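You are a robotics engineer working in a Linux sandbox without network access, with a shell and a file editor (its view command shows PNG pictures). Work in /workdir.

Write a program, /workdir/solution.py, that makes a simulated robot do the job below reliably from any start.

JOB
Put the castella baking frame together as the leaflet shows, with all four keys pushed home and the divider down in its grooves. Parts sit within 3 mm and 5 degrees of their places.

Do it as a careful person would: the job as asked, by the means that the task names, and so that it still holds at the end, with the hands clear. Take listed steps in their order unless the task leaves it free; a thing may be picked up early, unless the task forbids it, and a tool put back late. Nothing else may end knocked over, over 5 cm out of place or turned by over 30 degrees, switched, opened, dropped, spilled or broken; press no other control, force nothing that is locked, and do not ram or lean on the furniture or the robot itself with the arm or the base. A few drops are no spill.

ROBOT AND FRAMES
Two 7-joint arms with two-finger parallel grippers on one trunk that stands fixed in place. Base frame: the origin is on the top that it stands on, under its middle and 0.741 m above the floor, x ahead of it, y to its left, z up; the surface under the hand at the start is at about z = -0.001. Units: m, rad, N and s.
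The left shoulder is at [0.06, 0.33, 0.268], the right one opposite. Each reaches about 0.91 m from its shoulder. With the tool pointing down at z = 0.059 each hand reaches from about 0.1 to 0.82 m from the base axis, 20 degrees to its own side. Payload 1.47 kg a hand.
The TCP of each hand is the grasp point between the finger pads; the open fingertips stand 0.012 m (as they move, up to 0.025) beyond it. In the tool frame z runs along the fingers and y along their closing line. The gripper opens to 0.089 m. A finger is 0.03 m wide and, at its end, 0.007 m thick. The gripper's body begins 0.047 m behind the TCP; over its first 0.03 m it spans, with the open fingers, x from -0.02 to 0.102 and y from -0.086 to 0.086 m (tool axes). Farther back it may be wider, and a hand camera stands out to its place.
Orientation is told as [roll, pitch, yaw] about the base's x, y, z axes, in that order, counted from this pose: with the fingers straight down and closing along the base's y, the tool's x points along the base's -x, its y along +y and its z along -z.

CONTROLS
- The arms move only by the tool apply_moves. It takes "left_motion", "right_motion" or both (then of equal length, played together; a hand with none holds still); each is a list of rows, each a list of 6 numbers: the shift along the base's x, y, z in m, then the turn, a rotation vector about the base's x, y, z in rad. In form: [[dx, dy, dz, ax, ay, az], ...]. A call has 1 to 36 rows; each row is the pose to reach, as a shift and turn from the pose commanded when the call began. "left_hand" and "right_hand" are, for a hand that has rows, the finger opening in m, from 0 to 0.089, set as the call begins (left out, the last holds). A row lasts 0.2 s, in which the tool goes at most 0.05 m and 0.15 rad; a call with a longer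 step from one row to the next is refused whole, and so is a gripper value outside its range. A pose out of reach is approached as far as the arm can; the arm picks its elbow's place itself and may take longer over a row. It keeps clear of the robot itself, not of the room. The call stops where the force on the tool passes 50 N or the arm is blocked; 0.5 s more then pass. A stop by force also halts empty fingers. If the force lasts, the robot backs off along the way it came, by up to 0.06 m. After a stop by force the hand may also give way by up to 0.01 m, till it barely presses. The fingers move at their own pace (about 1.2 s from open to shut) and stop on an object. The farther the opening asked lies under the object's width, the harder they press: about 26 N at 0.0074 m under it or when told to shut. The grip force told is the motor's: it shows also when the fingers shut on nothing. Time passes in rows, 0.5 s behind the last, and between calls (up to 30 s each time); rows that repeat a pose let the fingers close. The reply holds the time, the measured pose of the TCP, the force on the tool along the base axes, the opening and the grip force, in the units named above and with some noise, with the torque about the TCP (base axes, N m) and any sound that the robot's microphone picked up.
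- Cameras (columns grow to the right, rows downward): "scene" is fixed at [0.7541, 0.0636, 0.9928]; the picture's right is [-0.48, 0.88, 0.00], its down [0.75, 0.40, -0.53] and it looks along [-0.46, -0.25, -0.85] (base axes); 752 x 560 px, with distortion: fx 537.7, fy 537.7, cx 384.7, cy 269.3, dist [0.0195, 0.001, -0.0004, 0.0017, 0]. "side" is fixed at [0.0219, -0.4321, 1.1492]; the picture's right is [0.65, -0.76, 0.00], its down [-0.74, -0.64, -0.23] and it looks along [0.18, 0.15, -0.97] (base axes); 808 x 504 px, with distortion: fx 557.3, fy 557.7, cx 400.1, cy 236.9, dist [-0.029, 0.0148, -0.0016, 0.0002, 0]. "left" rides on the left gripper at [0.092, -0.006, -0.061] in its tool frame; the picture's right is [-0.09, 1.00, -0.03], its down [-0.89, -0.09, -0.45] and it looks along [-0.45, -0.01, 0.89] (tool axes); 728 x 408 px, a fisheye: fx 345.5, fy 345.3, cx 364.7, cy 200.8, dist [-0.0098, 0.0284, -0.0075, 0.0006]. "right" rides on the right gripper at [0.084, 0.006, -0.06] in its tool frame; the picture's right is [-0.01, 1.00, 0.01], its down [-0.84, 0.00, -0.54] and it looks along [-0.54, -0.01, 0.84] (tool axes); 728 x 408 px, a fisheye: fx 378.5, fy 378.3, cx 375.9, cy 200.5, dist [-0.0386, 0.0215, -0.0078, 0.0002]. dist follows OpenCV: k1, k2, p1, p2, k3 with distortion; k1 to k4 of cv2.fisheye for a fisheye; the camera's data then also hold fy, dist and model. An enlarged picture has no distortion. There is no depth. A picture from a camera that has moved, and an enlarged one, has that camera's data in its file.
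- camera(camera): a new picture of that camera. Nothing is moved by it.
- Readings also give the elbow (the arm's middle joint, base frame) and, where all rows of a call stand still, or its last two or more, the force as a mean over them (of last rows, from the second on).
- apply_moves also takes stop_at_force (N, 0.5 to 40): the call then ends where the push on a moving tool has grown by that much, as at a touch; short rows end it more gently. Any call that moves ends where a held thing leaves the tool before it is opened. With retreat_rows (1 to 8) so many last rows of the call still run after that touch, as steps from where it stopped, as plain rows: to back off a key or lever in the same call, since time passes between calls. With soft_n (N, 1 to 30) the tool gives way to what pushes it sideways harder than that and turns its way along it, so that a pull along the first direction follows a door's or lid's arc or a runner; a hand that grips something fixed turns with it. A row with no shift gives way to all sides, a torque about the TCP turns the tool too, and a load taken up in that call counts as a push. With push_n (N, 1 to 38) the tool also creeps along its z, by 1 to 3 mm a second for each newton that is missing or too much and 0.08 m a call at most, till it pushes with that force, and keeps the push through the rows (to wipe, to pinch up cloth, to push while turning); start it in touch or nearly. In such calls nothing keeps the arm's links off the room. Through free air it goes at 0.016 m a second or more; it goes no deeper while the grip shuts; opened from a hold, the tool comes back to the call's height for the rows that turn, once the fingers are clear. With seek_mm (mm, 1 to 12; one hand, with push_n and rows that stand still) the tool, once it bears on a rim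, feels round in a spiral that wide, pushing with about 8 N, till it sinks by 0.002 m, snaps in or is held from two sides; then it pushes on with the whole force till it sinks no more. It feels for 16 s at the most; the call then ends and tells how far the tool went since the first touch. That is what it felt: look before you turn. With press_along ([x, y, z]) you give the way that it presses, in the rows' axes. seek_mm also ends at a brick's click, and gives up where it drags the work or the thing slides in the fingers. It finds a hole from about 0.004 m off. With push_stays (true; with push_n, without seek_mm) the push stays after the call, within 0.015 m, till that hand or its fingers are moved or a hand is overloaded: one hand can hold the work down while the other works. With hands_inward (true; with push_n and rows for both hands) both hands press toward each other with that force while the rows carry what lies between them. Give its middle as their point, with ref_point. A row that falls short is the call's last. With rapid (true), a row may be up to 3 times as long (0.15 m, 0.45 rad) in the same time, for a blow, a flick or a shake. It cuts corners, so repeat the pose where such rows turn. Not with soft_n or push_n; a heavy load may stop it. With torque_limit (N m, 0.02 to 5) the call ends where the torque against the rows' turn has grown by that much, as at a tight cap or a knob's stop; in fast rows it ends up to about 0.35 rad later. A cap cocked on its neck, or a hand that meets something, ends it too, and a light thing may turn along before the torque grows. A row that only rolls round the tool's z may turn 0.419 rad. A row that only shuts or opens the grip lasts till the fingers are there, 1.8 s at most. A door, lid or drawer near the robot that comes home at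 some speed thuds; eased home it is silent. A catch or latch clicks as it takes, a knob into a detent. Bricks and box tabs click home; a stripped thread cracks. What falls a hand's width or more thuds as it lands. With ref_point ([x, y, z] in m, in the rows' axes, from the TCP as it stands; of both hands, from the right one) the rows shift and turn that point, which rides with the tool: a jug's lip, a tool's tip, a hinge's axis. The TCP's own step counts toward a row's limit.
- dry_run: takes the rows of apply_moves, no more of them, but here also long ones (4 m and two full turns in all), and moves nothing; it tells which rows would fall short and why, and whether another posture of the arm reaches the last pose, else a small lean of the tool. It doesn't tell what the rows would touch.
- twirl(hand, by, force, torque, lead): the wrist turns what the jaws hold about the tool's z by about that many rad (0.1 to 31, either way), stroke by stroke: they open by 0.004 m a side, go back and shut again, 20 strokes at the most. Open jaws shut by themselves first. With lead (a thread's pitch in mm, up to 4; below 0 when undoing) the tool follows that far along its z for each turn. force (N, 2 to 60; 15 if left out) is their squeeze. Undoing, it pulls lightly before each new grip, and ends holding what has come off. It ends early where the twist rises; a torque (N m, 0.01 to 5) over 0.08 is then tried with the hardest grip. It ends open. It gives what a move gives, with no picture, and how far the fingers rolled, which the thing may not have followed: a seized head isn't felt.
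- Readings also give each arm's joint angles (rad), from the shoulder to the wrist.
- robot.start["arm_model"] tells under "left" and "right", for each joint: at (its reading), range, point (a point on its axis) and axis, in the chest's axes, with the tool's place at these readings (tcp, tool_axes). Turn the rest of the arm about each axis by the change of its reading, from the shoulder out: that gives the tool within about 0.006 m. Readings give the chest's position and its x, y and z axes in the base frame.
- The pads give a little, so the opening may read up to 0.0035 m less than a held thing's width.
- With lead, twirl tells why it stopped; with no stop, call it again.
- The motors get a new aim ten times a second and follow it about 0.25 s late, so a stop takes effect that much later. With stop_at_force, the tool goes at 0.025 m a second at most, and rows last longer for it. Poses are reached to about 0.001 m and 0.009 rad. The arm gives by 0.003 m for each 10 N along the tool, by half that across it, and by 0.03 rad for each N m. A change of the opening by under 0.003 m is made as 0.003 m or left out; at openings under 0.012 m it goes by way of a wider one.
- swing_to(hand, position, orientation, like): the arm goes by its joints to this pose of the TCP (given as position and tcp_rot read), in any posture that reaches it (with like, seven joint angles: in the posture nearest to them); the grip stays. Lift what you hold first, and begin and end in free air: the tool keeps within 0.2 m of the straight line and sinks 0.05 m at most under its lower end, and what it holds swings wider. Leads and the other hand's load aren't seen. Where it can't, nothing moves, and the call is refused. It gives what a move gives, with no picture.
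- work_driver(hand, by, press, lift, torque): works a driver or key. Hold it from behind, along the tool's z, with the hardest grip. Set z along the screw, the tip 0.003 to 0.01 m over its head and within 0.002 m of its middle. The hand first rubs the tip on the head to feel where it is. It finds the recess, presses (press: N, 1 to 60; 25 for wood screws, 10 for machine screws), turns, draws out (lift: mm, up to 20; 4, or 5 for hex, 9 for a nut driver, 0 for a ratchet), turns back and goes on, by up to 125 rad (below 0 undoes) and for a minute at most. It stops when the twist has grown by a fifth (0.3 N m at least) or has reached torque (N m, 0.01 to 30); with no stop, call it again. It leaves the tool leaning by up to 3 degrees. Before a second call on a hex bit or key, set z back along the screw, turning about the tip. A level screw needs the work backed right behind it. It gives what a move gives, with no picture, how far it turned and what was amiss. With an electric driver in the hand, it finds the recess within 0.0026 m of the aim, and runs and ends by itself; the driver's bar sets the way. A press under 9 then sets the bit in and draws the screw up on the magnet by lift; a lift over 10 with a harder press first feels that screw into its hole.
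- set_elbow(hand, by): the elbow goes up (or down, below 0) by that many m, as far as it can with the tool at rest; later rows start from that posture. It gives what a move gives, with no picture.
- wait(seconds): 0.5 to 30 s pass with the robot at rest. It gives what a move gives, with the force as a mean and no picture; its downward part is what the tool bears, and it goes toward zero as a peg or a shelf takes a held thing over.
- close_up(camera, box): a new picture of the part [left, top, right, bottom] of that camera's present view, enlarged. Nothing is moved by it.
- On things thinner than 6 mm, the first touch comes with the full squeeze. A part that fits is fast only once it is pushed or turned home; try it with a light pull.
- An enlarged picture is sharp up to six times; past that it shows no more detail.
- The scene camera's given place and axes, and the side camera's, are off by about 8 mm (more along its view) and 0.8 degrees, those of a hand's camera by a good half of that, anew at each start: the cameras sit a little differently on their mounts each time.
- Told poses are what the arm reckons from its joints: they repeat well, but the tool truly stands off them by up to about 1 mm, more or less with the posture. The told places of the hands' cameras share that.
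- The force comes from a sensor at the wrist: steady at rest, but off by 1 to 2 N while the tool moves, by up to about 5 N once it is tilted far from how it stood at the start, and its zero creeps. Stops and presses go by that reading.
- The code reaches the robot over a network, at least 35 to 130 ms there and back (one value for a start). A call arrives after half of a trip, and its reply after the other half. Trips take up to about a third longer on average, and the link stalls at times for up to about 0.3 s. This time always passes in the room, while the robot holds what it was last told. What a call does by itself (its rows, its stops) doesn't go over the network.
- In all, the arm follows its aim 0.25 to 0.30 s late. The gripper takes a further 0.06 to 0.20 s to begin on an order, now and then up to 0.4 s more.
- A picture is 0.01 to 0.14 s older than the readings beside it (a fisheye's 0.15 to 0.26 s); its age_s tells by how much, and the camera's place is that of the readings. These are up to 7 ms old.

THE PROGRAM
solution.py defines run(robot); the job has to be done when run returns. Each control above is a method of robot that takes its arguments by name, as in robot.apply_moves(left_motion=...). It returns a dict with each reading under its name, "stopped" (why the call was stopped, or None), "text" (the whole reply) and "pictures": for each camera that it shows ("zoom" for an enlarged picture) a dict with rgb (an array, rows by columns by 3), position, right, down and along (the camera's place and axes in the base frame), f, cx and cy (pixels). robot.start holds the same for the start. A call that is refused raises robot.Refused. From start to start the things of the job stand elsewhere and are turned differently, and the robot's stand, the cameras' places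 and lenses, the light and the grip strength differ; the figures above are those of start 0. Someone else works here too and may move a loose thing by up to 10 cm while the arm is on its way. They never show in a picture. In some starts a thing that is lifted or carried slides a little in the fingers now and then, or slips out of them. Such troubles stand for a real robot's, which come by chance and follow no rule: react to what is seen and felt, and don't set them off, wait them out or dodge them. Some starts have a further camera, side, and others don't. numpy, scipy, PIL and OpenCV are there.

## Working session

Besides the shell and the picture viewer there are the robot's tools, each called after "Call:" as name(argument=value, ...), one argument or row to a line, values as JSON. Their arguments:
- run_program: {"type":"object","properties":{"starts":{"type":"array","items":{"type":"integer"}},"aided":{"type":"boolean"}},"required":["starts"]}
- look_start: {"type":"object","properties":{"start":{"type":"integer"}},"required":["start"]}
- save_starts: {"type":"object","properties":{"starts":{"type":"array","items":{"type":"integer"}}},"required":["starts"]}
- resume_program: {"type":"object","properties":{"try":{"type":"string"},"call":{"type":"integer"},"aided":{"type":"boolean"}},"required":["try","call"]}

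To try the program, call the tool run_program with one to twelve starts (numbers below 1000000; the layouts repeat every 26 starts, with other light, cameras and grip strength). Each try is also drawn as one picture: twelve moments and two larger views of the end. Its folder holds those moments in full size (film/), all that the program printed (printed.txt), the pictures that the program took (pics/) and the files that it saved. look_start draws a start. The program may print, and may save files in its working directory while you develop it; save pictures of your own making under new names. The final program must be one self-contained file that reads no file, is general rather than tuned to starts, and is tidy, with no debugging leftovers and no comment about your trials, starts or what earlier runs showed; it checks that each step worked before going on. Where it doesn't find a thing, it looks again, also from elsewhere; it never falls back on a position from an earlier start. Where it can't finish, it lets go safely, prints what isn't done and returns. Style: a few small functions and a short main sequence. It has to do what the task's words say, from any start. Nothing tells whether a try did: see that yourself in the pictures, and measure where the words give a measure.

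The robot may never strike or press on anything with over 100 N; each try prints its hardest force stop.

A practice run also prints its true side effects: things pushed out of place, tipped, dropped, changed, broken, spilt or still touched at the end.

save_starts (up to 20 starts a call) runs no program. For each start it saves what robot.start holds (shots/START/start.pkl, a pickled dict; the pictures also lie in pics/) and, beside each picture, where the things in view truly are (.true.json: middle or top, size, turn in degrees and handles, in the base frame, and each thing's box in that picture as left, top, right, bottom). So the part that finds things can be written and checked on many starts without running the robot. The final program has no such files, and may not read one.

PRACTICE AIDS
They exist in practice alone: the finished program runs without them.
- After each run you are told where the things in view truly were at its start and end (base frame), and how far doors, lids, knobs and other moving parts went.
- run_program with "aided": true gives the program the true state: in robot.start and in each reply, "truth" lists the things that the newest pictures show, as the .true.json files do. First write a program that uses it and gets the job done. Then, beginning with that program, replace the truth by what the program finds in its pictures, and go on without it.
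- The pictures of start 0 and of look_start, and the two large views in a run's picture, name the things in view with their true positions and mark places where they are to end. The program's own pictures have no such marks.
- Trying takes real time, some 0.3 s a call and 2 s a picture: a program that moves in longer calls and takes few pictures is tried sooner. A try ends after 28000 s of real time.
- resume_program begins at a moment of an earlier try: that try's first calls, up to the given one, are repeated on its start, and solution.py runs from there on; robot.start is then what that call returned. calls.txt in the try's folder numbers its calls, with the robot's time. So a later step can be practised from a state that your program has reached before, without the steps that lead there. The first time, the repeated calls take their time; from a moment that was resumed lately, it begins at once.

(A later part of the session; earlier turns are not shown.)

```bash
cd /workdir && ls && ls dev && cat dev/build.sh dev/final.sh && cat tmp/all.sh && wc -l dev/p*.py
```

```text
__pycache__
dev
pics
runs
shots
solution.py
start0
tmp
build.sh
dbg.py
final.sh
p1_geometry.py
p2_views.py
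p3_robot.py
p4_vision.py
p5_handling.py
p6_assembly.py
res.py
x1.py
x10.py
x2.py
x3.py
x4.py
x5.py
x6.py
x7.py
x8.py
x9.py
x_base.py
#!/bin/bash
# usage: build.sh [extra files]  -> solution.py
cd /workdir; cat dev/p[0-9]_*.py "$@" | grep -v '^from p[0-9]_' > solution.py
#!/bin/bash
# the finished program: no notes, no development wrapper
cd /workdir; cat dev/p[0-9]_*.py | grep -v -E '^from p[0-9]_|^ *(note|record)\(|# debug$' > ${1:-solution.py}
python -m py_compile ${1:-solution.py} && grep -n -E 'note|record|debug|truth|true_error|traceback|DBG' ${1:-solution.py}; wc -l ${1:-solution.py}; rm -rf __pycache__
export OMP_NUM_THREADS=1; P=${1:-tmp/fake.py}
python $P 0 2 4 6 8 10 12 14 16 18 20 22 24 > tmp/f1.txt 2>&1 & python $P 1 3 5 7 9 11 13 15 17 19 21 23 25 > tmp/f2.txt 2>&1; wait
cat tmp/f1.txt tmp/f2.txt | awk '!/ ok / || /False/' | cut -c1-260; echo ok: $(cat tmp/f1.txt tmp/f2.txt | grep -c ' ok ')
  273 dev/p1_geometry.py
  147 dev/p2_views.py
  402 dev/p3_robot.py
  452 dev/p4_vision.py
  320 dev/p5_handling.py
  388 dev/p6_assembly.py
 1982 total
```

```bash
cd /workdir && dev/build.sh dev/dbg.py && time bash tmp/all.sh
```

```text
ok: 26
real	2m51.930s
user	5m22.458s
sys	0m5.735s
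```

```bash
cd /workdir && cat dev/p1_geometry.py dev/p2_views.py
```

```text
"""Puts the castella baking frame together: a side, both ends, the other side, four keys, the divider.

Parts are found by fitting their edges to the pictures, which also calibrates the cameras.
Every move is checked beforehand against a box model of the arms and the bench, and every
step is checked afterwards by looking.
"""
import collections
import functools
import itertools

import cv2
import numpy as np
from scipy.spatial.distance import cdist
from scipy.spatial.transform import Rotation

X, Y, Z = np.eye(3)
NIL = np.zeros(3)
MM = 0.001
inv, norm = np.linalg.inv, np.linalg.norm


class Setback(Exception):
    """A step did not go as planned, so it has to be planned again from what is seen now."""


def attempt(step, *arguments):
    """The step's result, or None where it meets a setback."""
    try:
        return step(*arguments)
    except Setback:
        return None


# ---------------------------------------------------------------- poses and boxes

def unit(v):
    return v / (norm(v, axis=-1, keepdims=True) + 1e-12)


def dot(a, b):
    return np.einsum("...i,...i", a, b)


def corner_angle(a, b, opposite):
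    """The angle between the sides a and b of a triangle."""
    return np.arccos((a ** 2 + b ** 2 - opposite ** 2) / (2 * a * b))


def pose(at=NIL, turn=NIL):
    """4 x 4 poses from places and rotation vectors."""
    turn = np.array(turn, float)
    T = np.zeros(np.broadcast_shapes(np.shape(at), turn.shape)[:-1] + (4, 4))
    T[..., :3, :3] = Rotation.from_rotvec(turn.reshape(-1, 3)).as_matrix().reshape(turn.shape + (3,))
    T[..., :3, 3], T[..., 3, 3] = at, 1
    return T


def framed(at, x, y, z):
    """4 x 4 poses from places and axes."""
    top = np.stack(np.broadcast_arrays(x, y, z, at), -1)
    return np.concatenate([top, np.broadcast_to([0, 0, 0, 1.0], top.shape[:-2] + (1, 4))], -2)


def place(T):
    return T[..., :3, 3]


def axis(T, k):
    return T[..., :3, k]


def apply(T, points):
    return points @ T[..., :3, :3].swapaxes(-1, -2) + place(T)[..., None, :]


def moved(T, shift=NIL, turn=NIL):
    """T shifted, and turned about its own origin, in base axes."""
    result = pose(shift, turn) @ T
    result[..., :3, 3] = place(T) + shift
    return result


def plumb(T):
    """T, turned as little as it takes to set one of its axes upright."""
    k = np.argmax(abs(T[2, :3]))
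    return moved(T, turn=Rotation.align_vectors([Z * np.sign(T[2, k])], [axis(T, k)])[0].as_rotvec())


def change(a, b):
    """The shift and turn that take pose a to the poses b."""
    turn = b[..., :3, :3] @ a[..., :3, :3].swapaxes(-1, -2)
    turn = Rotation.from_matrix(turn.reshape(-1, 3, 3)).as_rotvec().reshape(turn.shape[:-1])
    return np.concatenate([place(b) - place(a), turn], -1)


def near(a, b, shift, turn):
    way = change(a, b)
    return (norm(way[..., :3], axis=-1) < shift) & (norm(way[..., 3:], axis=-1) < turn)


def line(a, b, step, turn=0.1):
    """Evenly spaced poses from a to b."""
    way = change(a, b)
    t = np.linspace(0, 1, 2 + int(max(norm(way[:3]) / step, norm(way[3:]) / turn)))[:, None]
    return moved(a, t * way[:3], t * way[3:])


def choices(*values):
    """Every combination of the values, as one column for each kind."""
    return [column.reshape(-1, 1) for column in np.meshgrid(*values)]


def boxes(*spans):
    """Boxes (three axes, middle, half sizes) from spans x0, x1, y0, y1, z0, z1 in mm."""
    spans = np.reshape(spans, (-1, 3, 2)) * MM
    axes = np.broadcast_to(np.eye(3), (len(spans), 3, 3))
    return np.concatenate([axes, spans.mean(2)[:, None], np.ptp(spans, axis=2)[:, None] / 2], 1)


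def placed(T, solid, scale=1.0):
    """The boxes of a solid at each of the poses T."""
    result = (solid * np.c_[[1, 1, 1, scale, scale]]) @ T[..., None, :3, :3].swapaxes(-1, -2)
    result[..., 3, :] += place(T)[..., None, :]
    result[..., 4, :] = solid[:, 4] * scale
    return result


def grown(solid, margin):
    return solid + np.c_[[0, 0, 0, 0, margin]]


def covered(points, solid):
    """Which of the points lie in one of the boxes."""
    return sum(((abs((points - box[3]) @ box[:3].T) < box[4]).all(1) for box in solid), np.zeros(len(points))) > 0


def separation(a, b):
    """How far apart boxes are, pair by pair, along their best separating axis."""
    a, b = (np.ascontiguousarray(np.moveaxis(c, 0, -1), np.float32) for c in (a, b))
    crossed = np.cross(a[:3, None], b[None, :3], axis=2).reshape((9,) + a.shape[1:])
    ways = np.ascontiguousarray(np.concatenate([a[:3], b[:3], crossed + 1e-4]))
    spokes = np.concatenate([a[:3] * a[4, :, None], b[:3] * b[4, :, None], a[3:4] - b[3:4]])
    spans = abs(np.einsum("win,kin->kwn", ways, spokes))
    return ((spans[6] - spans[:6].sum(0)) / norm(ways, axis=1)).max(0)


def gap(solids, others, enough=0.03):
    """The clearance, up to `enough`, between each of the solids and the other boxes."""
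    own = solids.reshape(-1, 5, 3)
    reach, other_reach = (np.einsum("nki,nk->in", abs(c[:, :3]), c[:, 4]) for c in (own, others))
    i, j = np.nonzero(np.all([abs(own[:, 3, k, None] - others[:, 3, k]) < reach[k, :, None] + (other_reach[k] + enough)
                              for k in range(3)], 0))
    result = np.full(len(own), float(enough))
    for first in range(0, len(i), 2000):
        batch = slice(first, first + 2000)
        np.minimum.at(result, i[batch], separation(own[i[batch]], others[j[batch]]).astype(float))
    return result.reshape(solids.shape[:-2]).min(-1)


def first_hit(eye, rays, solid):
    """How far each ray from the eye goes before it enters one of the boxes."""
    if len(rays) > 10000:
        return np.concatenate([first_hit(eye, half, solid) for half in np.array_split(rays, 2)])
    start = dot(solid[:, :3], (eye - solid[:, 3])[:, None]).astype(np.float32)
    half = (solid[:, 4] - 0.02 * MM).astype(np.float32)
    enter, leave = -np.inf, np.inf
    for k in range(3):
        pace = (1 / (rays @ solid[:, k].T + 1e-9)).astype(np.float32)
        middle, span = -start[:, k] * pace, half[:, k] * abs(pace)
        enter, leave = np.maximum(enter, middle - span), np.minimum(leave, middle + span)
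    return np.where((enter < leave) & (enter > 0), enter, np.inf).min(1, initial=np.inf)


# ---------------------------------------------------------------- the parts' shapes

def ring(points):
    return list(zip(points, points[1:] + points[:1]))


def loft(*rings):
    """The edges of a solid that runs through these rings of points."""
    rails = [edge for a, b in zip(rings, rings[1:]) for edge in zip(a, b)]
    return ring(rings[0]) + ring(rings[-1]) + rails


def level_ring(x0, x1, y, z):
    return [(x0, -y, z), (x1, -y, z), (x1, y, z), (x0, y, z)]


def both_ends(edges):
    return edges + [[(-x, y, z) for x, y, z in edge] for edge in edges]


class Shape:
    """A part at its nominal size, given in mm: x runs along it, y through it and z up."""

    def __init__(self, name, edges, bulk, solid=None, alike=(), similar=(), spacing=7, bevel=0, holes=()):
        self.name, self.holes = name, np.reshape(holes, (-1, 1)) * MM * X
        self.bulk = boxes(*bulk)                    # its outline; the first box is the one to grip
        self.solid = boxes(*(solid or bulk))        # with its holes
        self.half = (abs(self.bulk[:, 3]) + self.bulk[:, 4]).max(0)
        self.alike = pose(turn=np.pi * np.array([NIL, *alike]))         # half turns that change nothing
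        self.similar = pose(turn=np.pi * np.array([NIL, *similar]))     # half turns that change little
        points, tangents = [], []
        for a, b in np.array(edges, float):
            count = max(2 + 2 * bevel, round(norm(b - a) / spacing))
            points += [a + (b - a) * (k + 1) / (count + 1) for k in range(count)]
            tangents += [unit(b - a)] * count
        self.points, self.tangents = np.array(points) * MM, np.array(tangents)
        self.bevels = bevel * MM * (abs(self.points - self.bulk[0, 3]) < self.bulk[0, 4] + 1e-6).all(1)
        around = unit(np.array(list(itertools.product((-2, -0.7, 0.7, 2), repeat=3))))
        self.inward = unit(self.contains(self.points[:, None] + 2.5 * MM * around) @ around)
        cloud = np.random.default_rng(0).uniform(-1, 1, (400, 3)) * self.half
        self.inside = cloud[self.contains(cloud, MM)][:48]

    def contains(self, points, margin=0.0):
        return (abs(points[..., None, :] - self.solid[:, 3]) < self.solid[:, 4] - margin).all(-1).any(-1)


def side_shape():
    outline = [(-133, -9), (133, -9), (133, 9), (5.6, 9), (5.6, 3.1), (-5.6, 3.1), (-5.6, 9), (-133, 9)]
    mortise = [(90.25, -15.8), (109.75, -15.8), (109.75, 15.8), (90.25, 15.8)]
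    edges = loft(*([(x, y, z) for x, y in outline] for z in (-35, 35)))
    edges += both_ends(loft(*([(x, y, z) for x, z in mortise] for y in (-9, 9))))
    solid = [(-6, 6, -9, 3.1, -35, 35)]
    for s in (-1, 1):
        solid += [(5.6 * s, 90.25 * s, -9, 9, -35, 35), (109.75 * s, 133 * s, -9, 9, -35, 35),
                  (90 * s, 110 * s, -9, 9, 15.8, 35), (90 * s, 110 * s, -9, 9, -35, -15.8)]
    return Shape("long side", edges, [(-133, 133, -9, 9, -35, 35)], solid, alike=[Y], similar=[Z])


def end_shape():
    def section(x, y, z):
        return [(x, -y, -z), (x, y, -z), (x, y, z), (x, -y, z)]

    edges = loft(section(99.5, 9, 15.2), section(103.5, 7, 13.2))[4:]
    for s in (-1, 1):
        edges += ring(level_ring(72.4, 84, 4.35, 15.2 * s)) + [[(55, -9, 35 * s), (55, 9, 35 * s)]]
        for y in (-9, 9):
            steps = [(0, y, 35 * s), (55, y, 35 * s), (55, y, 15.2 * s), (99.5, y, 15.2 * s)]
            edges += list(zip(steps, steps[1:]))
    body = (-55, 55, -9, 9, -35, 35)
    solid = [body] + [(-99.5 - 2 * c, 99.5 + 2 * c, c - 9, 9 - c, c - 15.2, 15.2 - c) for c in (0, 1, 2)]
    return Shape("short end", both_ends(edges), [body, (-103.5, 103.5, -9, 9, -15.2, 15.2)], solid,
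                 alike=[X, Y, Z], spacing=5, holes=(-78, 78))


def divider_shape():
    rings = [level_ring(c - 60.8, 60.8 - c, 5 - c, z) for c, z in ((1.2, -35), (0, -32), (0, 32), (1.2, 35))]
    solid = [(-60.8, 60.8, -5, 5, -32, 32), (-59.6, 59.6, -3.8, 3.8, -35, 35)]
    return Shape("divider", loft(*rings[1:3]) + ring(rings[0]) + ring(rings[3]), [(-60.8, 60.8, -5, 5, -35, 35)],
                 solid, alike=[X, Y, Z], spacing=6)


def key_shape():
    """The shank is flush with the head on the -x side, which goes against the frame."""
    head, shank = (-11, 11, -7, 7, -2.3, 42.9), (-11, -1, -4, 4, -42.9, -2.3)
    edges = loft(level_ring(-11, 11, 7, -2.3), level_ring(-11, 11, 7, 42.9))
    edges += loft(level_ring(-11, -1, 4, -2.7), level_ring(-11, -1, 4, -18),
                  level_ring(-11, -4.1, 4, -38.5), level_ring(-10, -5, 2.85, -42.9))[4:]
    solid = [head, (-11, -1, -4, 4, -18, -2), (-11, -2.6, -4, 4, -28, -2), (-11, -4.1, -4, 4, -38.5, -2),
             (-10, -5, -2.85, 2.85, -42.9, -2)]
    return Shape("key", edges, [head, shank], solid, similar=[Z], spacing=3, bevel=1)


def holder_shape():
    edges = loft(level_ring(-119, 119, 14.2, -19.5), level_ring(-119, 119, 14.2, 24.2))
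    block = (-119, 119, -14.2, 14.2, -19.5, 24)
    return Shape("key holder", edges, [block, (-125, 125, -31, 31, -24, -18)], [block], alike=[Z],
                 holes=(-90, -30, 30, 90))


SIDE, END, DIVIDER, KEY, HOLDER = side_shape(), end_shape(), divider_shape(), key_shape(), holder_shape()
from p1_geometry import *


# ---------------------------------------------------------------- cameras and pictures

class Camera:
    """What has been learnt about one camera: how it sits off its told pose, and its colour cast."""

    def __init__(self, name):
        self.name, self.error, self.tint = name, np.zeros(6), None

    def nudge(self, by):
        self.error = self.error + by


class View:
    """One picture, with the boxes of the robot and of the parts as they stood when it was taken."""

    def __init__(self, camera, picture, screens):
        self.camera, self.lens, self.error = camera, picture, np.zeros(6)
        rough = framed(*(np.array(picture[k], float) for k in ("position", "right", "down", "along")))
        self.told = pose(place(rough), Rotation.from_matrix(rough[:3, :3]).as_rotvec())
        self.screens = screens
        self.focal = np.array([picture["f"], picture.get("fy", picture["f"])])
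        self.middle = np.array([picture["cx"], picture["cy"]]) - 0.5
        self.rgb = cv2.GaussianBlur(picture["rgb"].astype(np.float32), (0, 0), 0.7)
        self.size = np.array(self.rgb.shape[1::-1])
        self.wood = self.redwood = None

    @property
    def tone(self):
        """Red against green, green against blue, and brightness, as logarithms."""
        level = np.log(cv2.GaussianBlur(self.rgb, (0, 0), 0.8) + 8)
        return np.dstack([level[..., :2] - level[..., 1:], level[..., 1]])

    @property
    def T(self):
        return moved(self.told @ pose(*self.camera.error.reshape(2, 3)), *self.error.reshape(2, 3))

    def nudge(self, by):
        self.error = self.error + by

    def radius(self, angle):
        """How far from the picture's middle a ray at this angle to the lens axis lands."""
        k = self.lens.get("dist", np.zeros(5))
        if self.lens.get("model") == "fisheye":
            return angle * np.polyval([k[3], k[2], k[1], k[0], 1], angle * angle)
        return np.tan(angle) * np.polyval([k[4], k[1], k[0], 1], np.tan(angle) ** 2)

    def project(self, points):
        """The pixels of these points, and which of them are in the picture."""
        T = self.T.astype(points.dtype)
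        local = (points - place(T)) @ T[:3, :3]
        off = np.hypot(local[..., 0], local[..., 1]) + 1e-12
        angle = np.arctan2(off, local[..., 2])
        flat = local[..., :2] * (self.radius(np.minimum(angle, 1.1)) / off)[..., None]
        if self.lens.get("model") == "radial":
            skew = np.array(self.lens["dist"][3:1:-1])
            flat = flat * (1 + 2 * flat @ skew)[..., None] + skew * dot(flat, flat)[..., None]
        pixels = flat * self.focal + self.middle
        return pixels, (angle < 0.98) & (pixels > 1).all(-1) & (pixels < self.size - 2).all(-1)

    def rays(self, step):
        """The direction of every step-th pixel."""
        pixels = np.dstack(np.meshgrid(*(np.arange(step // 2, n, step) for n in self.size)))
        flat, angles = (pixels - self.middle) / self.focal, np.linspace(0, 1.1, 100)
        angle = np.interp(norm(flat, axis=2), self.radius(angles), angles)[..., None]
        return np.dstack([unit(flat) * np.sin(angle), np.cos(angle)]) @ self.T[:3, :3].T

    def sees(self, points, solid=boxes()):
        """Which of the points are in the picture and hidden neither by the robot nor by the solid."""
        seen, eye = self.project(points)[1], place(self.T)
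        rays = points[seen] - eye
        seen[seen] = first_hit(eye, unit(rays), np.concatenate([self.screens, solid])) > norm(rays, axis=1) - MM
        return seen

    def mark_wood(self, board_points):
        """Rates each pixel from 0 to 1 as wood, and as the keys' dark red wood, by its tone against the board's."""
        if self.camera.tint is None and (seen := self.sees(board_points)).mean() > 0.2:
            tones = sample(self.tone, self.project(board_points[seen])[0])
            self.camera.tint = np.median(tones[tones[:, 0] < np.percentile(tones[:, 0], 30) + 0.08], 0)
        tone = self.tone - (self.neutral() + [-0.1, 0.21, -0.5] if self.camera.tint is None else self.camera.tint)
        self.wood = np.clip((tone @ [1, 0.45, 0] - 0.09) / 0.14, 0, 1).astype(np.float32)
        self.redwood = np.clip((tone @ [1, -0.3, -0.2] - 0.42) / 0.2, 0, 1).astype(np.float32) * self.wood

    def hidden(self):
        """The pixels that the robot covers."""
        rays = self.rays(8)
        hidden = np.isfinite(first_hit(place(self.T), rays.reshape(-1, 3), grown(self.screens, MM)))
        return cv2.resize(hidden.reshape(rays.shape[:2]).astype(np.float32), self.size)

    @property
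    def maybe_wood(self):
        return np.maximum(self.wood, self.hidden)

    def neutral(self):
        """The tone of the brighter grey things in the picture."""
        tone = self.tone
        pale = tone[(norm(tone[..., :2] - [0.03, 0.05], axis=2) < 0.2) & (self.rgb.max(2) < 250)]
        blue = pale @ [0, -1, 1]
        return np.median(pale[blue >= np.percentile(blue, 75)], 0) if len(pale) else np.array([0, 0, 5.0])

    def green(self):
        """The pixels of the board's colour; overexposed ones have no colour to go by."""
        tone = cv2.GaussianBlur(self.tone, (0, 0), 1.5) - self.neutral()
        return (tone @ [-2, 1, 0] > 0.2) & (tone[..., 0] < -0.02) & (self.rgb[..., 0] < 235)


def sample(image, pixels):
    """The image's values at the nearest pixels."""
    column, row = np.moveaxis(np.rint(pixels).astype(int), -1, 0)
    return image[row.clip(0, image.shape[0] - 1), column.clip(0, image.shape[1] - 1)]


def find_board(views, level):
    """The pose of the green board's top, with x along it, and its half length and width."""
    cell = 0.005
    grid = np.dstack(np.broadcast_arrays(*np.meshgrid(np.arange(-0.2, 1.2, cell), np.arange(-1, 1, cell)), level))
    votes, looks = np.zeros((2,) + grid.shape[:2])
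    for view in views:
        seen = view.sees(grid.reshape(-1, 3)).reshape(looks.shape)
        looks += seen
        votes += seen & sample(view.green(), view.project(grid)[0])
    mask = cv2.morphologyEx((votes > looks / 3.5).astype(np.uint8), cv2.MORPH_OPEN, np.ones((5, 5)))
    count, labels = cv2.connectedComponents(cv2.dilate(mask, np.ones((13, 13))))
    if count < 2:
        raise Setback("the board is not in sight")
    cells = np.argwhere((labels == np.bincount(labels[mask > 0]).argmax()) & (mask > 0))
    points = grid[tuple(cells[::3].T)]
    frames = pose(turn=Z * np.radians(np.arange(0, 180, 0.5))[:, None])
    spans = np.percentile(apply(inv(frames), points), [0.5, 99.5], axis=1)
    best = np.argmin(spans[1, :, 1] - spans[0, :, 1])
    return frames[best] @ pose(spans[:, best].mean(0)), np.ptp(spans[:, best, :2], axis=0) / 2 / 0.99


def print_beside(board, views):
    """How much black print on a pale ground the pictures show along the board's +y edge."""
    along, up = np.random.default_rng(0).uniform(0, 1, (2, 3000))
    points = apply(board, np.c_[0.36 * along - 0.18, 0.205 + 0.11 * up, 0.03 + 0.19 * up])
    marks = []
    for view in views:
        grey, patch = np.log(view.rgb[..., 1] + 8), np.ones((9, 9))
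        pale = cv2.dilate(grey, patch) > np.percentile(grey, 60)
        ink = pale & (cv2.morphologyEx(grey, cv2.MORPH_BLACKHAT, patch) > 0.25)
        marks.append(sample(ink, view.project(points[view.sees(points)])[0]))
    return np.concatenate(marks + [[0]]).mean()
```

```bash
cd /workdir && cat dev/p3_robot.py
```

```text
from p2_views import *


# ---------------------------------------------------------------- the robot and the bench

WIDEST = 0.089
MOST_ROWS = 36
RISES = np.array([0, 15, 30, 45, 60, 80, 100, 120, 150, 190, 240, 300, 360]) * MM
PALM = boxes((-24, 24, -46, 46, -85, -47), (-38, 38, -48, 48, -205, -85), (20, 104, -22, 22, -115, -47),
             (-68, -30, -18, 18, -127, -81))
TRUNK = boxes((-110, 55, -65, 65, 0, 135), (-75, 25, -40, 40, 0, 1200))
JOINT_RANGE = np.array([[-2.2, -0.85, -1, 0.75, -1.9, 0.35, -2.93], [2.2, 1.6, 1, 2.95, 1.9, 2.2, 2.93]])
FOLDED, TUCKED, STRETCHED = (np.array([0, lean, 0, 1.57 - lean, 0, 1.57, 0]) for lean in (-0.82, -0.62, 0.1))
# Stops on a way round: how far the arm folds (or stretches) there, and how much of its sweep and of the rest is done.
DETOURS = [(0, 0.5, 0.5), (0.3, 0.5, 0.5), (0.6, 0.5, 0.5), (1, 0.5, 0.5), (1, 0.15, 0.15), (1, 0.85, 0.85),
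           (0, 0.5, 1), (0, 0.5, 0), (0.6, 0.7, 1), (0.6, 0.3, 0), (-0.5, 0.5, 0.5), (-1, 0.5, 0.5), (0, 0, 1)]
DOWN = pose(turn=np.pi * Y)


def fingertip(opening):
    """How far the fingertips stand beyond the TCP."""
    return np.sqrt(0.055 ** 2 - (opening / 2 - 0.009) ** 2) - 0.030


def fingers(opening):
    """The fingers' pads, backs and knuckles as boxes in the tool frame."""
    y, z = opening / 2 / MM, fingertip(opening) / MM
    pieces = (15, 6, 0, 43), (11, 13.5, 5, 43), (13, 22, 42, 56), (13, 42, 54, 80)
    return boxes(*((-x, x, s * y, s * (y + thick), z - root, z - tip)
                   for x, thick, tip, root in pieces for s in (-1, 1)))


def claimed(body):
    """The room that the other arm keeps out of: an arm's boxes, with a wide berth on the shoulder's bulging side."""
    return np.concatenate([body[:-1], placed(pose(-0.015 * body[-1, 1]), grown(body[-1:], 0.02))])


class Part:
    def __init__(self, shape, T, resting=True):
        self.shape, self.T, self.resting = shape, T, resting

    @property
    def fallen(self):
        return abs(self.T[2, 2]) < 0.7

    def nudge(self, by):
        self.T = moved(self.T, by[:3], by[3:])


class Arm:
    """The joints and links of one arm, which always works with its elbow up."""

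    def __init__(self, start, name, tool):
        model = start["arm_model"][name]
        chest = framed(np.array(start["chest position"]), *np.array(start["chest axes"]))
        self.points, self.axes = apply(chest, np.array(model["point"])), unit(np.array(model["axis"]) @ chest[:3, :3].T)
        self.zero, self.tool, self.sense = np.array(model["at"]), tool, np.sign(self.axes[0, 2])
        self.shoulder, _, elbow, wrist, _, flange = self.points[1:]
        self.upper, self.fore = norm(elbow - self.shoulder), norm(wrist - elbow)
        self.kinks = np.arccos(abs(dot(self.axes[[2, 4]], unit(np.array([elbow - self.shoulder, wrist - elbow])))))
        self.length = dot(place(tool) - wrist, axis(tool, 2))
        heel = place(tool) - self.length * axis(tool, 2)
        self.crank = norm(heel - wrist)
        self.column = placed(pose(self.shoulder), boxes((-65, 65, -65, 65, -270, -60)))
        self.limbs = {}
        for joint, a, b, hinge, inner, outer, thick in ((5, wrist, heel, 5, 52, 52, 50),
                                                        (3, elbow, wrist, 3, 58, 108, 55),
                                                        (2, self.shoulder, elbow, 3, 102, 60, 58)):
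            x, y = unit(b - a), -self.sense * self.axes[hinge]
            limb = boxes((-thick, norm(b - a) / MM + 45, -inner, outer, -thick, thick))
            self.limbs[joint] = placed(framed(a, x, y, np.cross(x, y)), limb)

    def joints(self, T):
        """The joint angles at these tool poses."""
        z = axis(T, 2)
        wrist = heel = place(T) - self.length * z - self.shoulder
        for _ in range(8):
            out, span = unit(wrist * [1, 1, 0]), norm(wrist, axis=-1).clip(0.06, self.upper + self.fore - 1e-6)
            slope = np.arctan2(dot(wrist, out), wrist[..., 2])
            upper = slope - self.kinks[0] - corner_angle(self.upper, span, self.fore)
            fore = slope + self.kinks[1] + corner_angle(self.fore, span, self.upper)
            forearm = out * np.sin(fore)[..., None] + Z * np.cos(fore)[..., None]
            hinge = unit(np.cross(forearm, z))
            crank = np.cross(z, hinge)
            wrist = heel - self.crank * crank
        across = np.cross(Z, out)
        return np.stack([self.sense * np.arctan2(out[..., 1], out[..., 0]), upper, 0 * upper, fore - upper,
                         self.sense * np.arctan2(dot(np.cross(across, hinge), forearm), dot(across, hinge)),
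                         np.arccos(dot(forearm, z).clip(-1, 1)),
                         self.sense * np.arctan2(-dot(crank, axis(T, 1)), dot(crank, axis(T, 0)))], -1)

    def links(self, angles):
        """How each link has moved, at these joint angles, from where it was at the start."""
        turns = pose(self.points, (angles - self.zero)[..., None] * self.axes) @ pose(-self.points)
        return list(itertools.accumulate(np.moveaxis(turns, -3, 0), np.matmul))

    def tool_at(self, angles):
        return self.links(angles)[-1] @ self.tool

    def reaches(self, T, leeway=0.0):
        """Which tool poses the arm takes without being stretched, cramped or near a joint's limit."""
        angles, heel = self.joints(T), place(T) - self.length * axis(T, 2) - self.shoulder
        within = (angles > JOINT_RANGE[0] - leeway) & (angles < JOINT_RANGE[1] + leeway)
        return within.all(-1) & (norm(heel[..., :2], axis=-1) > 0.19 - leeway / 4)

    def body(self, T, angles, opening):
        """The boxes of fingers, gripper and arm."""
        links = self.links(angles)
        return np.concatenate([placed(T, np.concatenate([fingers(opening), PALM]))]
                              + [placed(links[joint], limb) for joint, limb in self.limbs.items()], -3)


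class Hand(Arm):
    """One arm's readings and moves."""

    def __init__(self, cell, name):
        self.cell, self.name = cell, name
        self.load = self.hold = self.width = self.loose_width = None
        super().__init__(cell.reply, name, self.T)
        self.aim, self.parked = self.T, self.column
        self.bracket = inv(self.T) @ View(None, cell.reply["pictures"][name], None).told

    def reading(self, what):
        return np.array(self.cell.reply[f"{self.name}_{what}"], float)

    @property
    def T(self):
        return pose(self.reading("position"), Rotation.from_euler("xyz", self.reading("tcp_rot")).as_rotvec()) @ DOWN

    @property
    def angles(self):
        return self.reading("joint angles")

    @property
    def opening(self):
        return float(self.reading("grip_width"))

    @property
    def other(self):
        return next(hand for hand in self.cell.hands if hand is not self)

    def standing(self):
        return self.body(self.T, self.angles, self.opening)

    def room(self, T, opening, obstacles, carried=None, angles=None):
        """The clearance at these tool poses; carried are boxes in the tool frame."""
        body = self.body(T, self.joints(T) if angles is None else angles, opening)
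        others = np.concatenate([obstacles, self.cell.furniture, self.cell.ground, TRUNK, self.other.column])
        room = np.minimum(gap(body, others), gap(body[..., :-3, :, :], self.column))
        if carried is not None:
            room = np.minimum(room, gap(placed(T, carried), np.concatenate([others, self.column])))
        return room

    def present_room(self, T, angles=None, sway=0.0):
        """The clearance at these tool poses for the hand and its load, with all else as it stands."""
        cell = self.cell
        obstacles = np.concatenate([cell.bulk(p for p in cell.parts if p is not self.load), self.other.standing()])
        carried = grown(placed(self.hold, self.load.shape.bulk, cell.scale), sway) if self.load else None
        return self.room(T, self.opening, grown(obstacles, sway), carried, angles)

    def wall_room(self, angles):
        return gap(self.body(self.tool_at(angles), angles, self.opening), self.cell.furniture[1:], 0.05)

    def route(self, goal):
        """The poses to go through on a clear way to the goal: up as far as needed, across and down."""
        ends = np.array([self.aim, goal])
        slack = min(self.present_room(self.aim), 0) - 2 * MM, 0
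        headroom = RISES[np.cumprod(self.reaches(moved(ends[:, None], Z * RISES[1:, None]), 0.15), 1).sum(1)]

        @functools.cache
        def raised(height):
            rises = (height - place(ends)[:, 2]).clip(0, headroom)
            tops = moved(ends, Z * rises[:, None])
            angles = np.where([[rises[0] > 0], [True]], self.joints(tops), self.angles)
            clear = all(self.present_room(line(*pair, 0.01)).min() > least for *pair, least in zip(ends, tops, slack))
            return tops, angles, self.present_room(tops, angles).min() if clear else -1

        heights = place(ends)[:, 2].min() + RISES
        for margin, (tuck, sweep, share), height in itertools.product((0.008, 0.0005), DETOURS, heights):
            tops, (first, last), room = raised(height)
            middle = first + np.r_[sweep, [share] * 6] * (last - first)
            middle[1:6] += abs(tuck) * ((TUCKED if tuck > 0 else STRETCHED) - middle)[1:6]
            stops = [first, middle, last] if tuck or sweep != share or abs(last[0] - first[0]) > 1.1 else [first, last]
            angles = np.concatenate([np.linspace(a, b, 48 // (len(stops) - 1)) for a, b in zip(stops, stops[1:])])
            if room > margin and self.present_room(self.tool_at(angles), angles, 0.003 + margin / 2).min() > margin:
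                return [tops[0], *map(self.tool_at, stops[1:-1]), tops[1]]
        raise Setback(f"the {self.name} hand has no clear way")

    def find_way(self, goal):
        """A route to the goal; where there is none, an idle other hand makes way and this one edges out."""
        route = attempt(self.route, goal)
        if not route and not self.other.load:
            self.other.park()
            route = attempt(self.route, goal)
        if not route:
            self.edge_out()
        return route or self.route(goal)

    def edge_out(self):
        """Gets out of a tight spot by small guarded steps toward more room; an empty arm then folds to the front."""
        for _ in range(3):
            steps = moved(self.aim, np.hstack(choices((0, -0.025, 0.025), (0, -0.025, 0.025), (0, 0.025))))
            room = self.present_room(steps) + self.reaches(steps, 0.12) - 1
            if room[0] > min(room.max() - MM, 0.015) or self.glide(steps[room.argmax()], stop_at_force=6):
                break
        folded = self.tool_at(np.r_[FOLDED[:6], np.copysign(2.4, self.angles[6])])
        if not self.load and attempt(self.route, folded):
            self.travel(folded)

    def travel(self, goal):
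        """Takes the hand, and what it holds, through free air to the goal."""
        def arrives(T, upright=False, **options):
            if near(self.aim, T, 0.3 * MM, 0.003):
                return True
            straight = near(self.aim, T, 0.03, 0.15) or upright and min(self.aim[2, 3], T[2, 3]) < 0.33
            return not (self.glide(T, **options) if straight else self.swing(T)) and near(self.T, T, 0.005, 0.05)

        if not self.reaches(goal, 0.12):
            raise Setback(f"the {self.name} hand cannot reach its goal")
        for _ in range(2):
            top, *swings = self.find_way(goal)
            if arrives(top, True) and all(map(arrives, swings)) and arrives(goal, True, stop_at_force=7):
                return
            self.aim = self.T
            note("ASTRAY", self.cell.reply["stopped"], self.angles, self.reading("ft_force"))
            if self.cell.reply["stopped"] or norm(self.reading("ft_force")) > 9:
                self.back_off()
                break
        raise Setback(f"the {self.name} hand did not arrive")

    def back_off(self):
        """Gets away from what stopped a move: if that was the wall, it gets a wider berth from now on."""
        if "blocked" in str(self.cell.reply["stopped"]) and (room := self.wall_room(self.angles)) < 0.05:
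            self.cell.furniture[1:] = grown(self.cell.furniture[1:], max(room + 0.015, 0.003))
            self.leave_wall()
        self.glide(moved(self.aim, 0.04 * Z), stop_at_force=10)

    def swing(self, goal):
        """Goes to the goal by the joints; a way that is refused is taken in halves."""
        angles, orientation = self.joints(goal), Rotation.from_matrix((goal @ DOWN)[:3, :3]).as_euler("xyz")
        try:
            reply = self.cell.robot.swing_to(hand=self.name, position=place(goal).tolist(),
                                             orientation=orientation.tolist(), like=angles.tolist())
        except self.cell.robot.Refused:
            note("REFUSED", self.name, self.angles, angles, place(self.T), place(goal))
            if near(self.T, goal, 0.1, 0.45):
                return self.glide(goal)
            return self.swing(self.tool_at((self.angles + angles) / 2)) or self.swing(goal)
        return self.take_reply(reply, goal)

    def glide(self, goal, step=0.025, pause=0, opening=None, **options):
        """Goes straight to the goal and stays for `pause` rows; returns why it stopped early, if it did."""
        step = max(step, norm(place(goal) - place(self.aim)) / (MOST_ROWS - 1 - pause))
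        rows = change(self.aim, line(self.aim, goal, step)[1:]).tolist()
        options[f"{self.name}_motion"] = rows + rows[-1:] * pause
        if opening is not None:
            options[f"{self.name}_hand"] = float(min(opening, WIDEST))
        return self.take_reply(self.cell.robot.apply_moves(**options), goal)

    def set_opening(self, opening):
        self.glide(self.aim, opening=opening)

    def take_reply(self, reply, goal):
        self.cell.reply, stopped = reply, reply["stopped"]
        self.aim = self.T if stopped else goal
        for hand in self.cell.hands:
            if hand.load:
                hand.check_load(lost=hand is self and "left the tool" in str(stopped))
        return stopped

    def check_load(self, lost=False):
        """Moves the load along with the hand, if the fingers still have it."""
        part = self.load
        way = change(part.T, self.T @ self.hold) * ([1, 1, 0, 0, 0, 1] if part.resting else 1)
        part.T = moved(part.T, way[:3], way[3:])
        if lost or self.opening < self.width - 0.004:
            self.load = None
            raise Setback(f"a {part.shape.name} slipped out of the {self.name} hand")

    def leave_wall(self):
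        """Turns the arm, by as little as it takes, out of the room that is set aside for the wall."""
        if min(self.wall_room(self.angles), self.wall_room(self.joints(self.aim))) < 0.008:
            turns = np.c_[sorted(np.linspace(-1.2, 1.2, 49), key=abs)] * Z
            tools = pose(self.shoulder + 0.03 * Z, turns) @ pose(-self.shoulder) @ self.aim
            self.swing(tools[self.present_room(tools).clip(max=0.015).argmax()])

    def park(self):
        """Folds the arm and turns it as far out of the way as there is room."""
        sweep, stretch, spin = np.meshgrid(np.arange(0.8, -1.1, -0.2), (0, 0.25, 0.5, 0.75), (0, -2, -1, 1, 2),
                                           indexing="ij")
        spots = self.tool_at(TUCKED + np.stack([sweep, stretch, 0 * spin, -stretch, 0 * spin, 0 * spin, spin], -1))
        room = self.room(spots, WIDEST, boxes()).min(2).clip(max=0.014)
        free = room.max(1) > 0.005
        for k in free.argmax() + np.flatnonzero(np.cumprod(free[free.argmax():]))[::-1]:
            spot = spots[k, room[k].argmax(), 0]
            if near(self.aim, spot, 0.01, 0.1):
                break
            if attempt(self.route, spot):
                self.travel(spot)
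                break
        else:
            self.edge_out()
        self.parked = grown(claimed(self.standing()), 0.008)


class Cell:
    """The robot and all that is known of the bench in front of it."""

    def __init__(self, robot):
        self.robot, self.reply = robot, robot.start
        self.hands = [Hand(self, "left"), Hand(self, "right")]
        self.cameras = {name: Camera(name) for name in robot.start["pictures"]}
        self.parts, self.base, self.site, self.calibrated = [], None, boxes(), False
        self.rng, self.unrest = np.random.default_rng(0), 0.0
        self.scale, self.level = 1.0, 0.006
        self.board, self.board_half, self.furniture = None, None, None

    def find_bench(self, views):
        """Finds the board, and sets room aside for the leaflet beside it and for the wall behind that."""
        board, self.board_half = find_board(views, self.level)
        self.board = max((board, moved(board, turn=np.pi * Z)), key=lambda T: print_beside(T, views))
        wall = placed(self.board, boxes((-350, -140, 372, 600, 0, 1500), (-350, 250, 520, 600, 0, 1500)))
        leaflet = placed(self.board @ pose(0.178 * Y, -0.52 * X), boxes((-252, 252, 0, 35, -20, 297)))
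        self.furniture = np.concatenate([leaflet, wall])
        for view in views:
            self.mark_wood(view)
        for hand in self.hands:
            hand.leave_wall()

    @property
    def ground(self):
        x, y = self.board_half / MM
        return placed(moved(self.board, Z * (self.level - self.board[2, 3])),
                      boxes((-x, x, -y, y, -50, 0), (-3000, 3000, -3000, 3000, -500, -11.5)))

    def nudge(self, by):
        self.level, self.scale = self.level + by[0], self.scale + by[1]

    def settled(self, shape, T):
        """The poses T, raised or lowered to rest on the board; an upright key rests in its holder."""
        height = abs(T[..., 2, :3]) @ shape.half + 0.0067 * (shape is KEY) * (T[..., 2, 2] > 0.99)
        return moved(T, Z * (self.level + self.scale * height - T[..., 2, 3])[..., None])

    def on_board(self, points, margin=0.0):
        return (abs(apply(inv(self.board), points)[..., :2]) < self.board_half - margin).all(-1)

    def bulk(self, parts):
        return np.concatenate([boxes()] + [placed(p.T, p.shape.bulk, self.scale) for p in parts])

    def solid(self, parts):
        return np.concatenate([boxes()] + [placed(p.T, p.shape.solid, self.scale) for p in parts])

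    def of(self, shape):
        return [part for part in self.parts if part.shape is shape]

    def view(self, name, picture):
        screens = [TRUNK]
        for hand in self.hands:
            screens += [hand.column, placed(hand.T, fingers(hand.opening)) if hand.name == name else hand.standing()]
        view = View(self.cameras[name], picture, np.concatenate(screens))
        if self.board is not None:
            self.mark_wood(view)
        return view

    def mark_wood(self, view):
        spots = np.random.default_rng(0).uniform(-0.9, 0.9, (600, 3)) * np.r_[self.board_half, 0]
        view.mark_wood(apply(self.board, spots))

    def picture(self, name):
        return self.view(name, self.robot.camera(camera=name)["pictures"][name])


def aim_camera(hand, target, distance, dislike, lowest=0.0):
    """Points the camera at the target from the free place that dislike(joint angles, camera poses) rates lowest."""
    slants, headings, rolls, far = np.meshgrid(np.radians([0, 15, 30, 45, 60]), np.radians(np.arange(0, 360, 22.5)),
                                               np.radians(np.arange(0, 360, 22.5)), [1, 1.25, 1.6, 2.1])
    turns = [pose(turn=a.reshape(-1, 1) * k) for a, k in ((headings, Z), (np.pi + slants, Y), (rolls, Z))]
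    eyes = pose(target) @ turns[0] @ turns[1] @ turns[2] @ pose(-Z * distance * far.reshape(-1, 1))
    tools = eyes @ inv(hand.bracket)
    lean = np.arccos(-tools[:, 2, 2].clip(-1, 1))
    usable = hand.reaches(tools) & (lean < 0.8) & (tools[:, 2, 3] > lowest)
    cost = dislike(hand.joints(tools[usable]), eyes[usable]) + (0.6 * lean + 1.5 * far.ravel())[usable]
    tools = tools[usable][np.argsort(cost)[:np.isfinite(cost).sum()]]
    for first in range(0, len(tools), 40):
        batch = tools[first:first + 40]
        for tool in batch[hand.present_room(batch) > 0.022][:1]:
            if attempt(hand.route, tool):
                hand.travel(tool)
                return True
    return False


def scan(hand, targets, distance, lowest):
    """Pictures of the targets, with the wrist turned further for each, from steep and from slanted in turn."""
    views, spins = [], np.linspace(2.4, -2.4, len(targets)) * (1 if hand.angles[6] > 0 else -1)
    for target, spin, slant in zip(targets, spins, itertools.cycle((0.0, 0.7))):
        def dislike(angles, eyes):
            return abs(angles[:, 6] - spin) + 1.5 * abs(np.arccos(-eyes[:, 2, 2].clip(-1, 1)) - slant)

        if aim_camera(hand, target, distance, dislike, lowest):
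            views.append(hand.cell.picture(hand.name))
    return views
```

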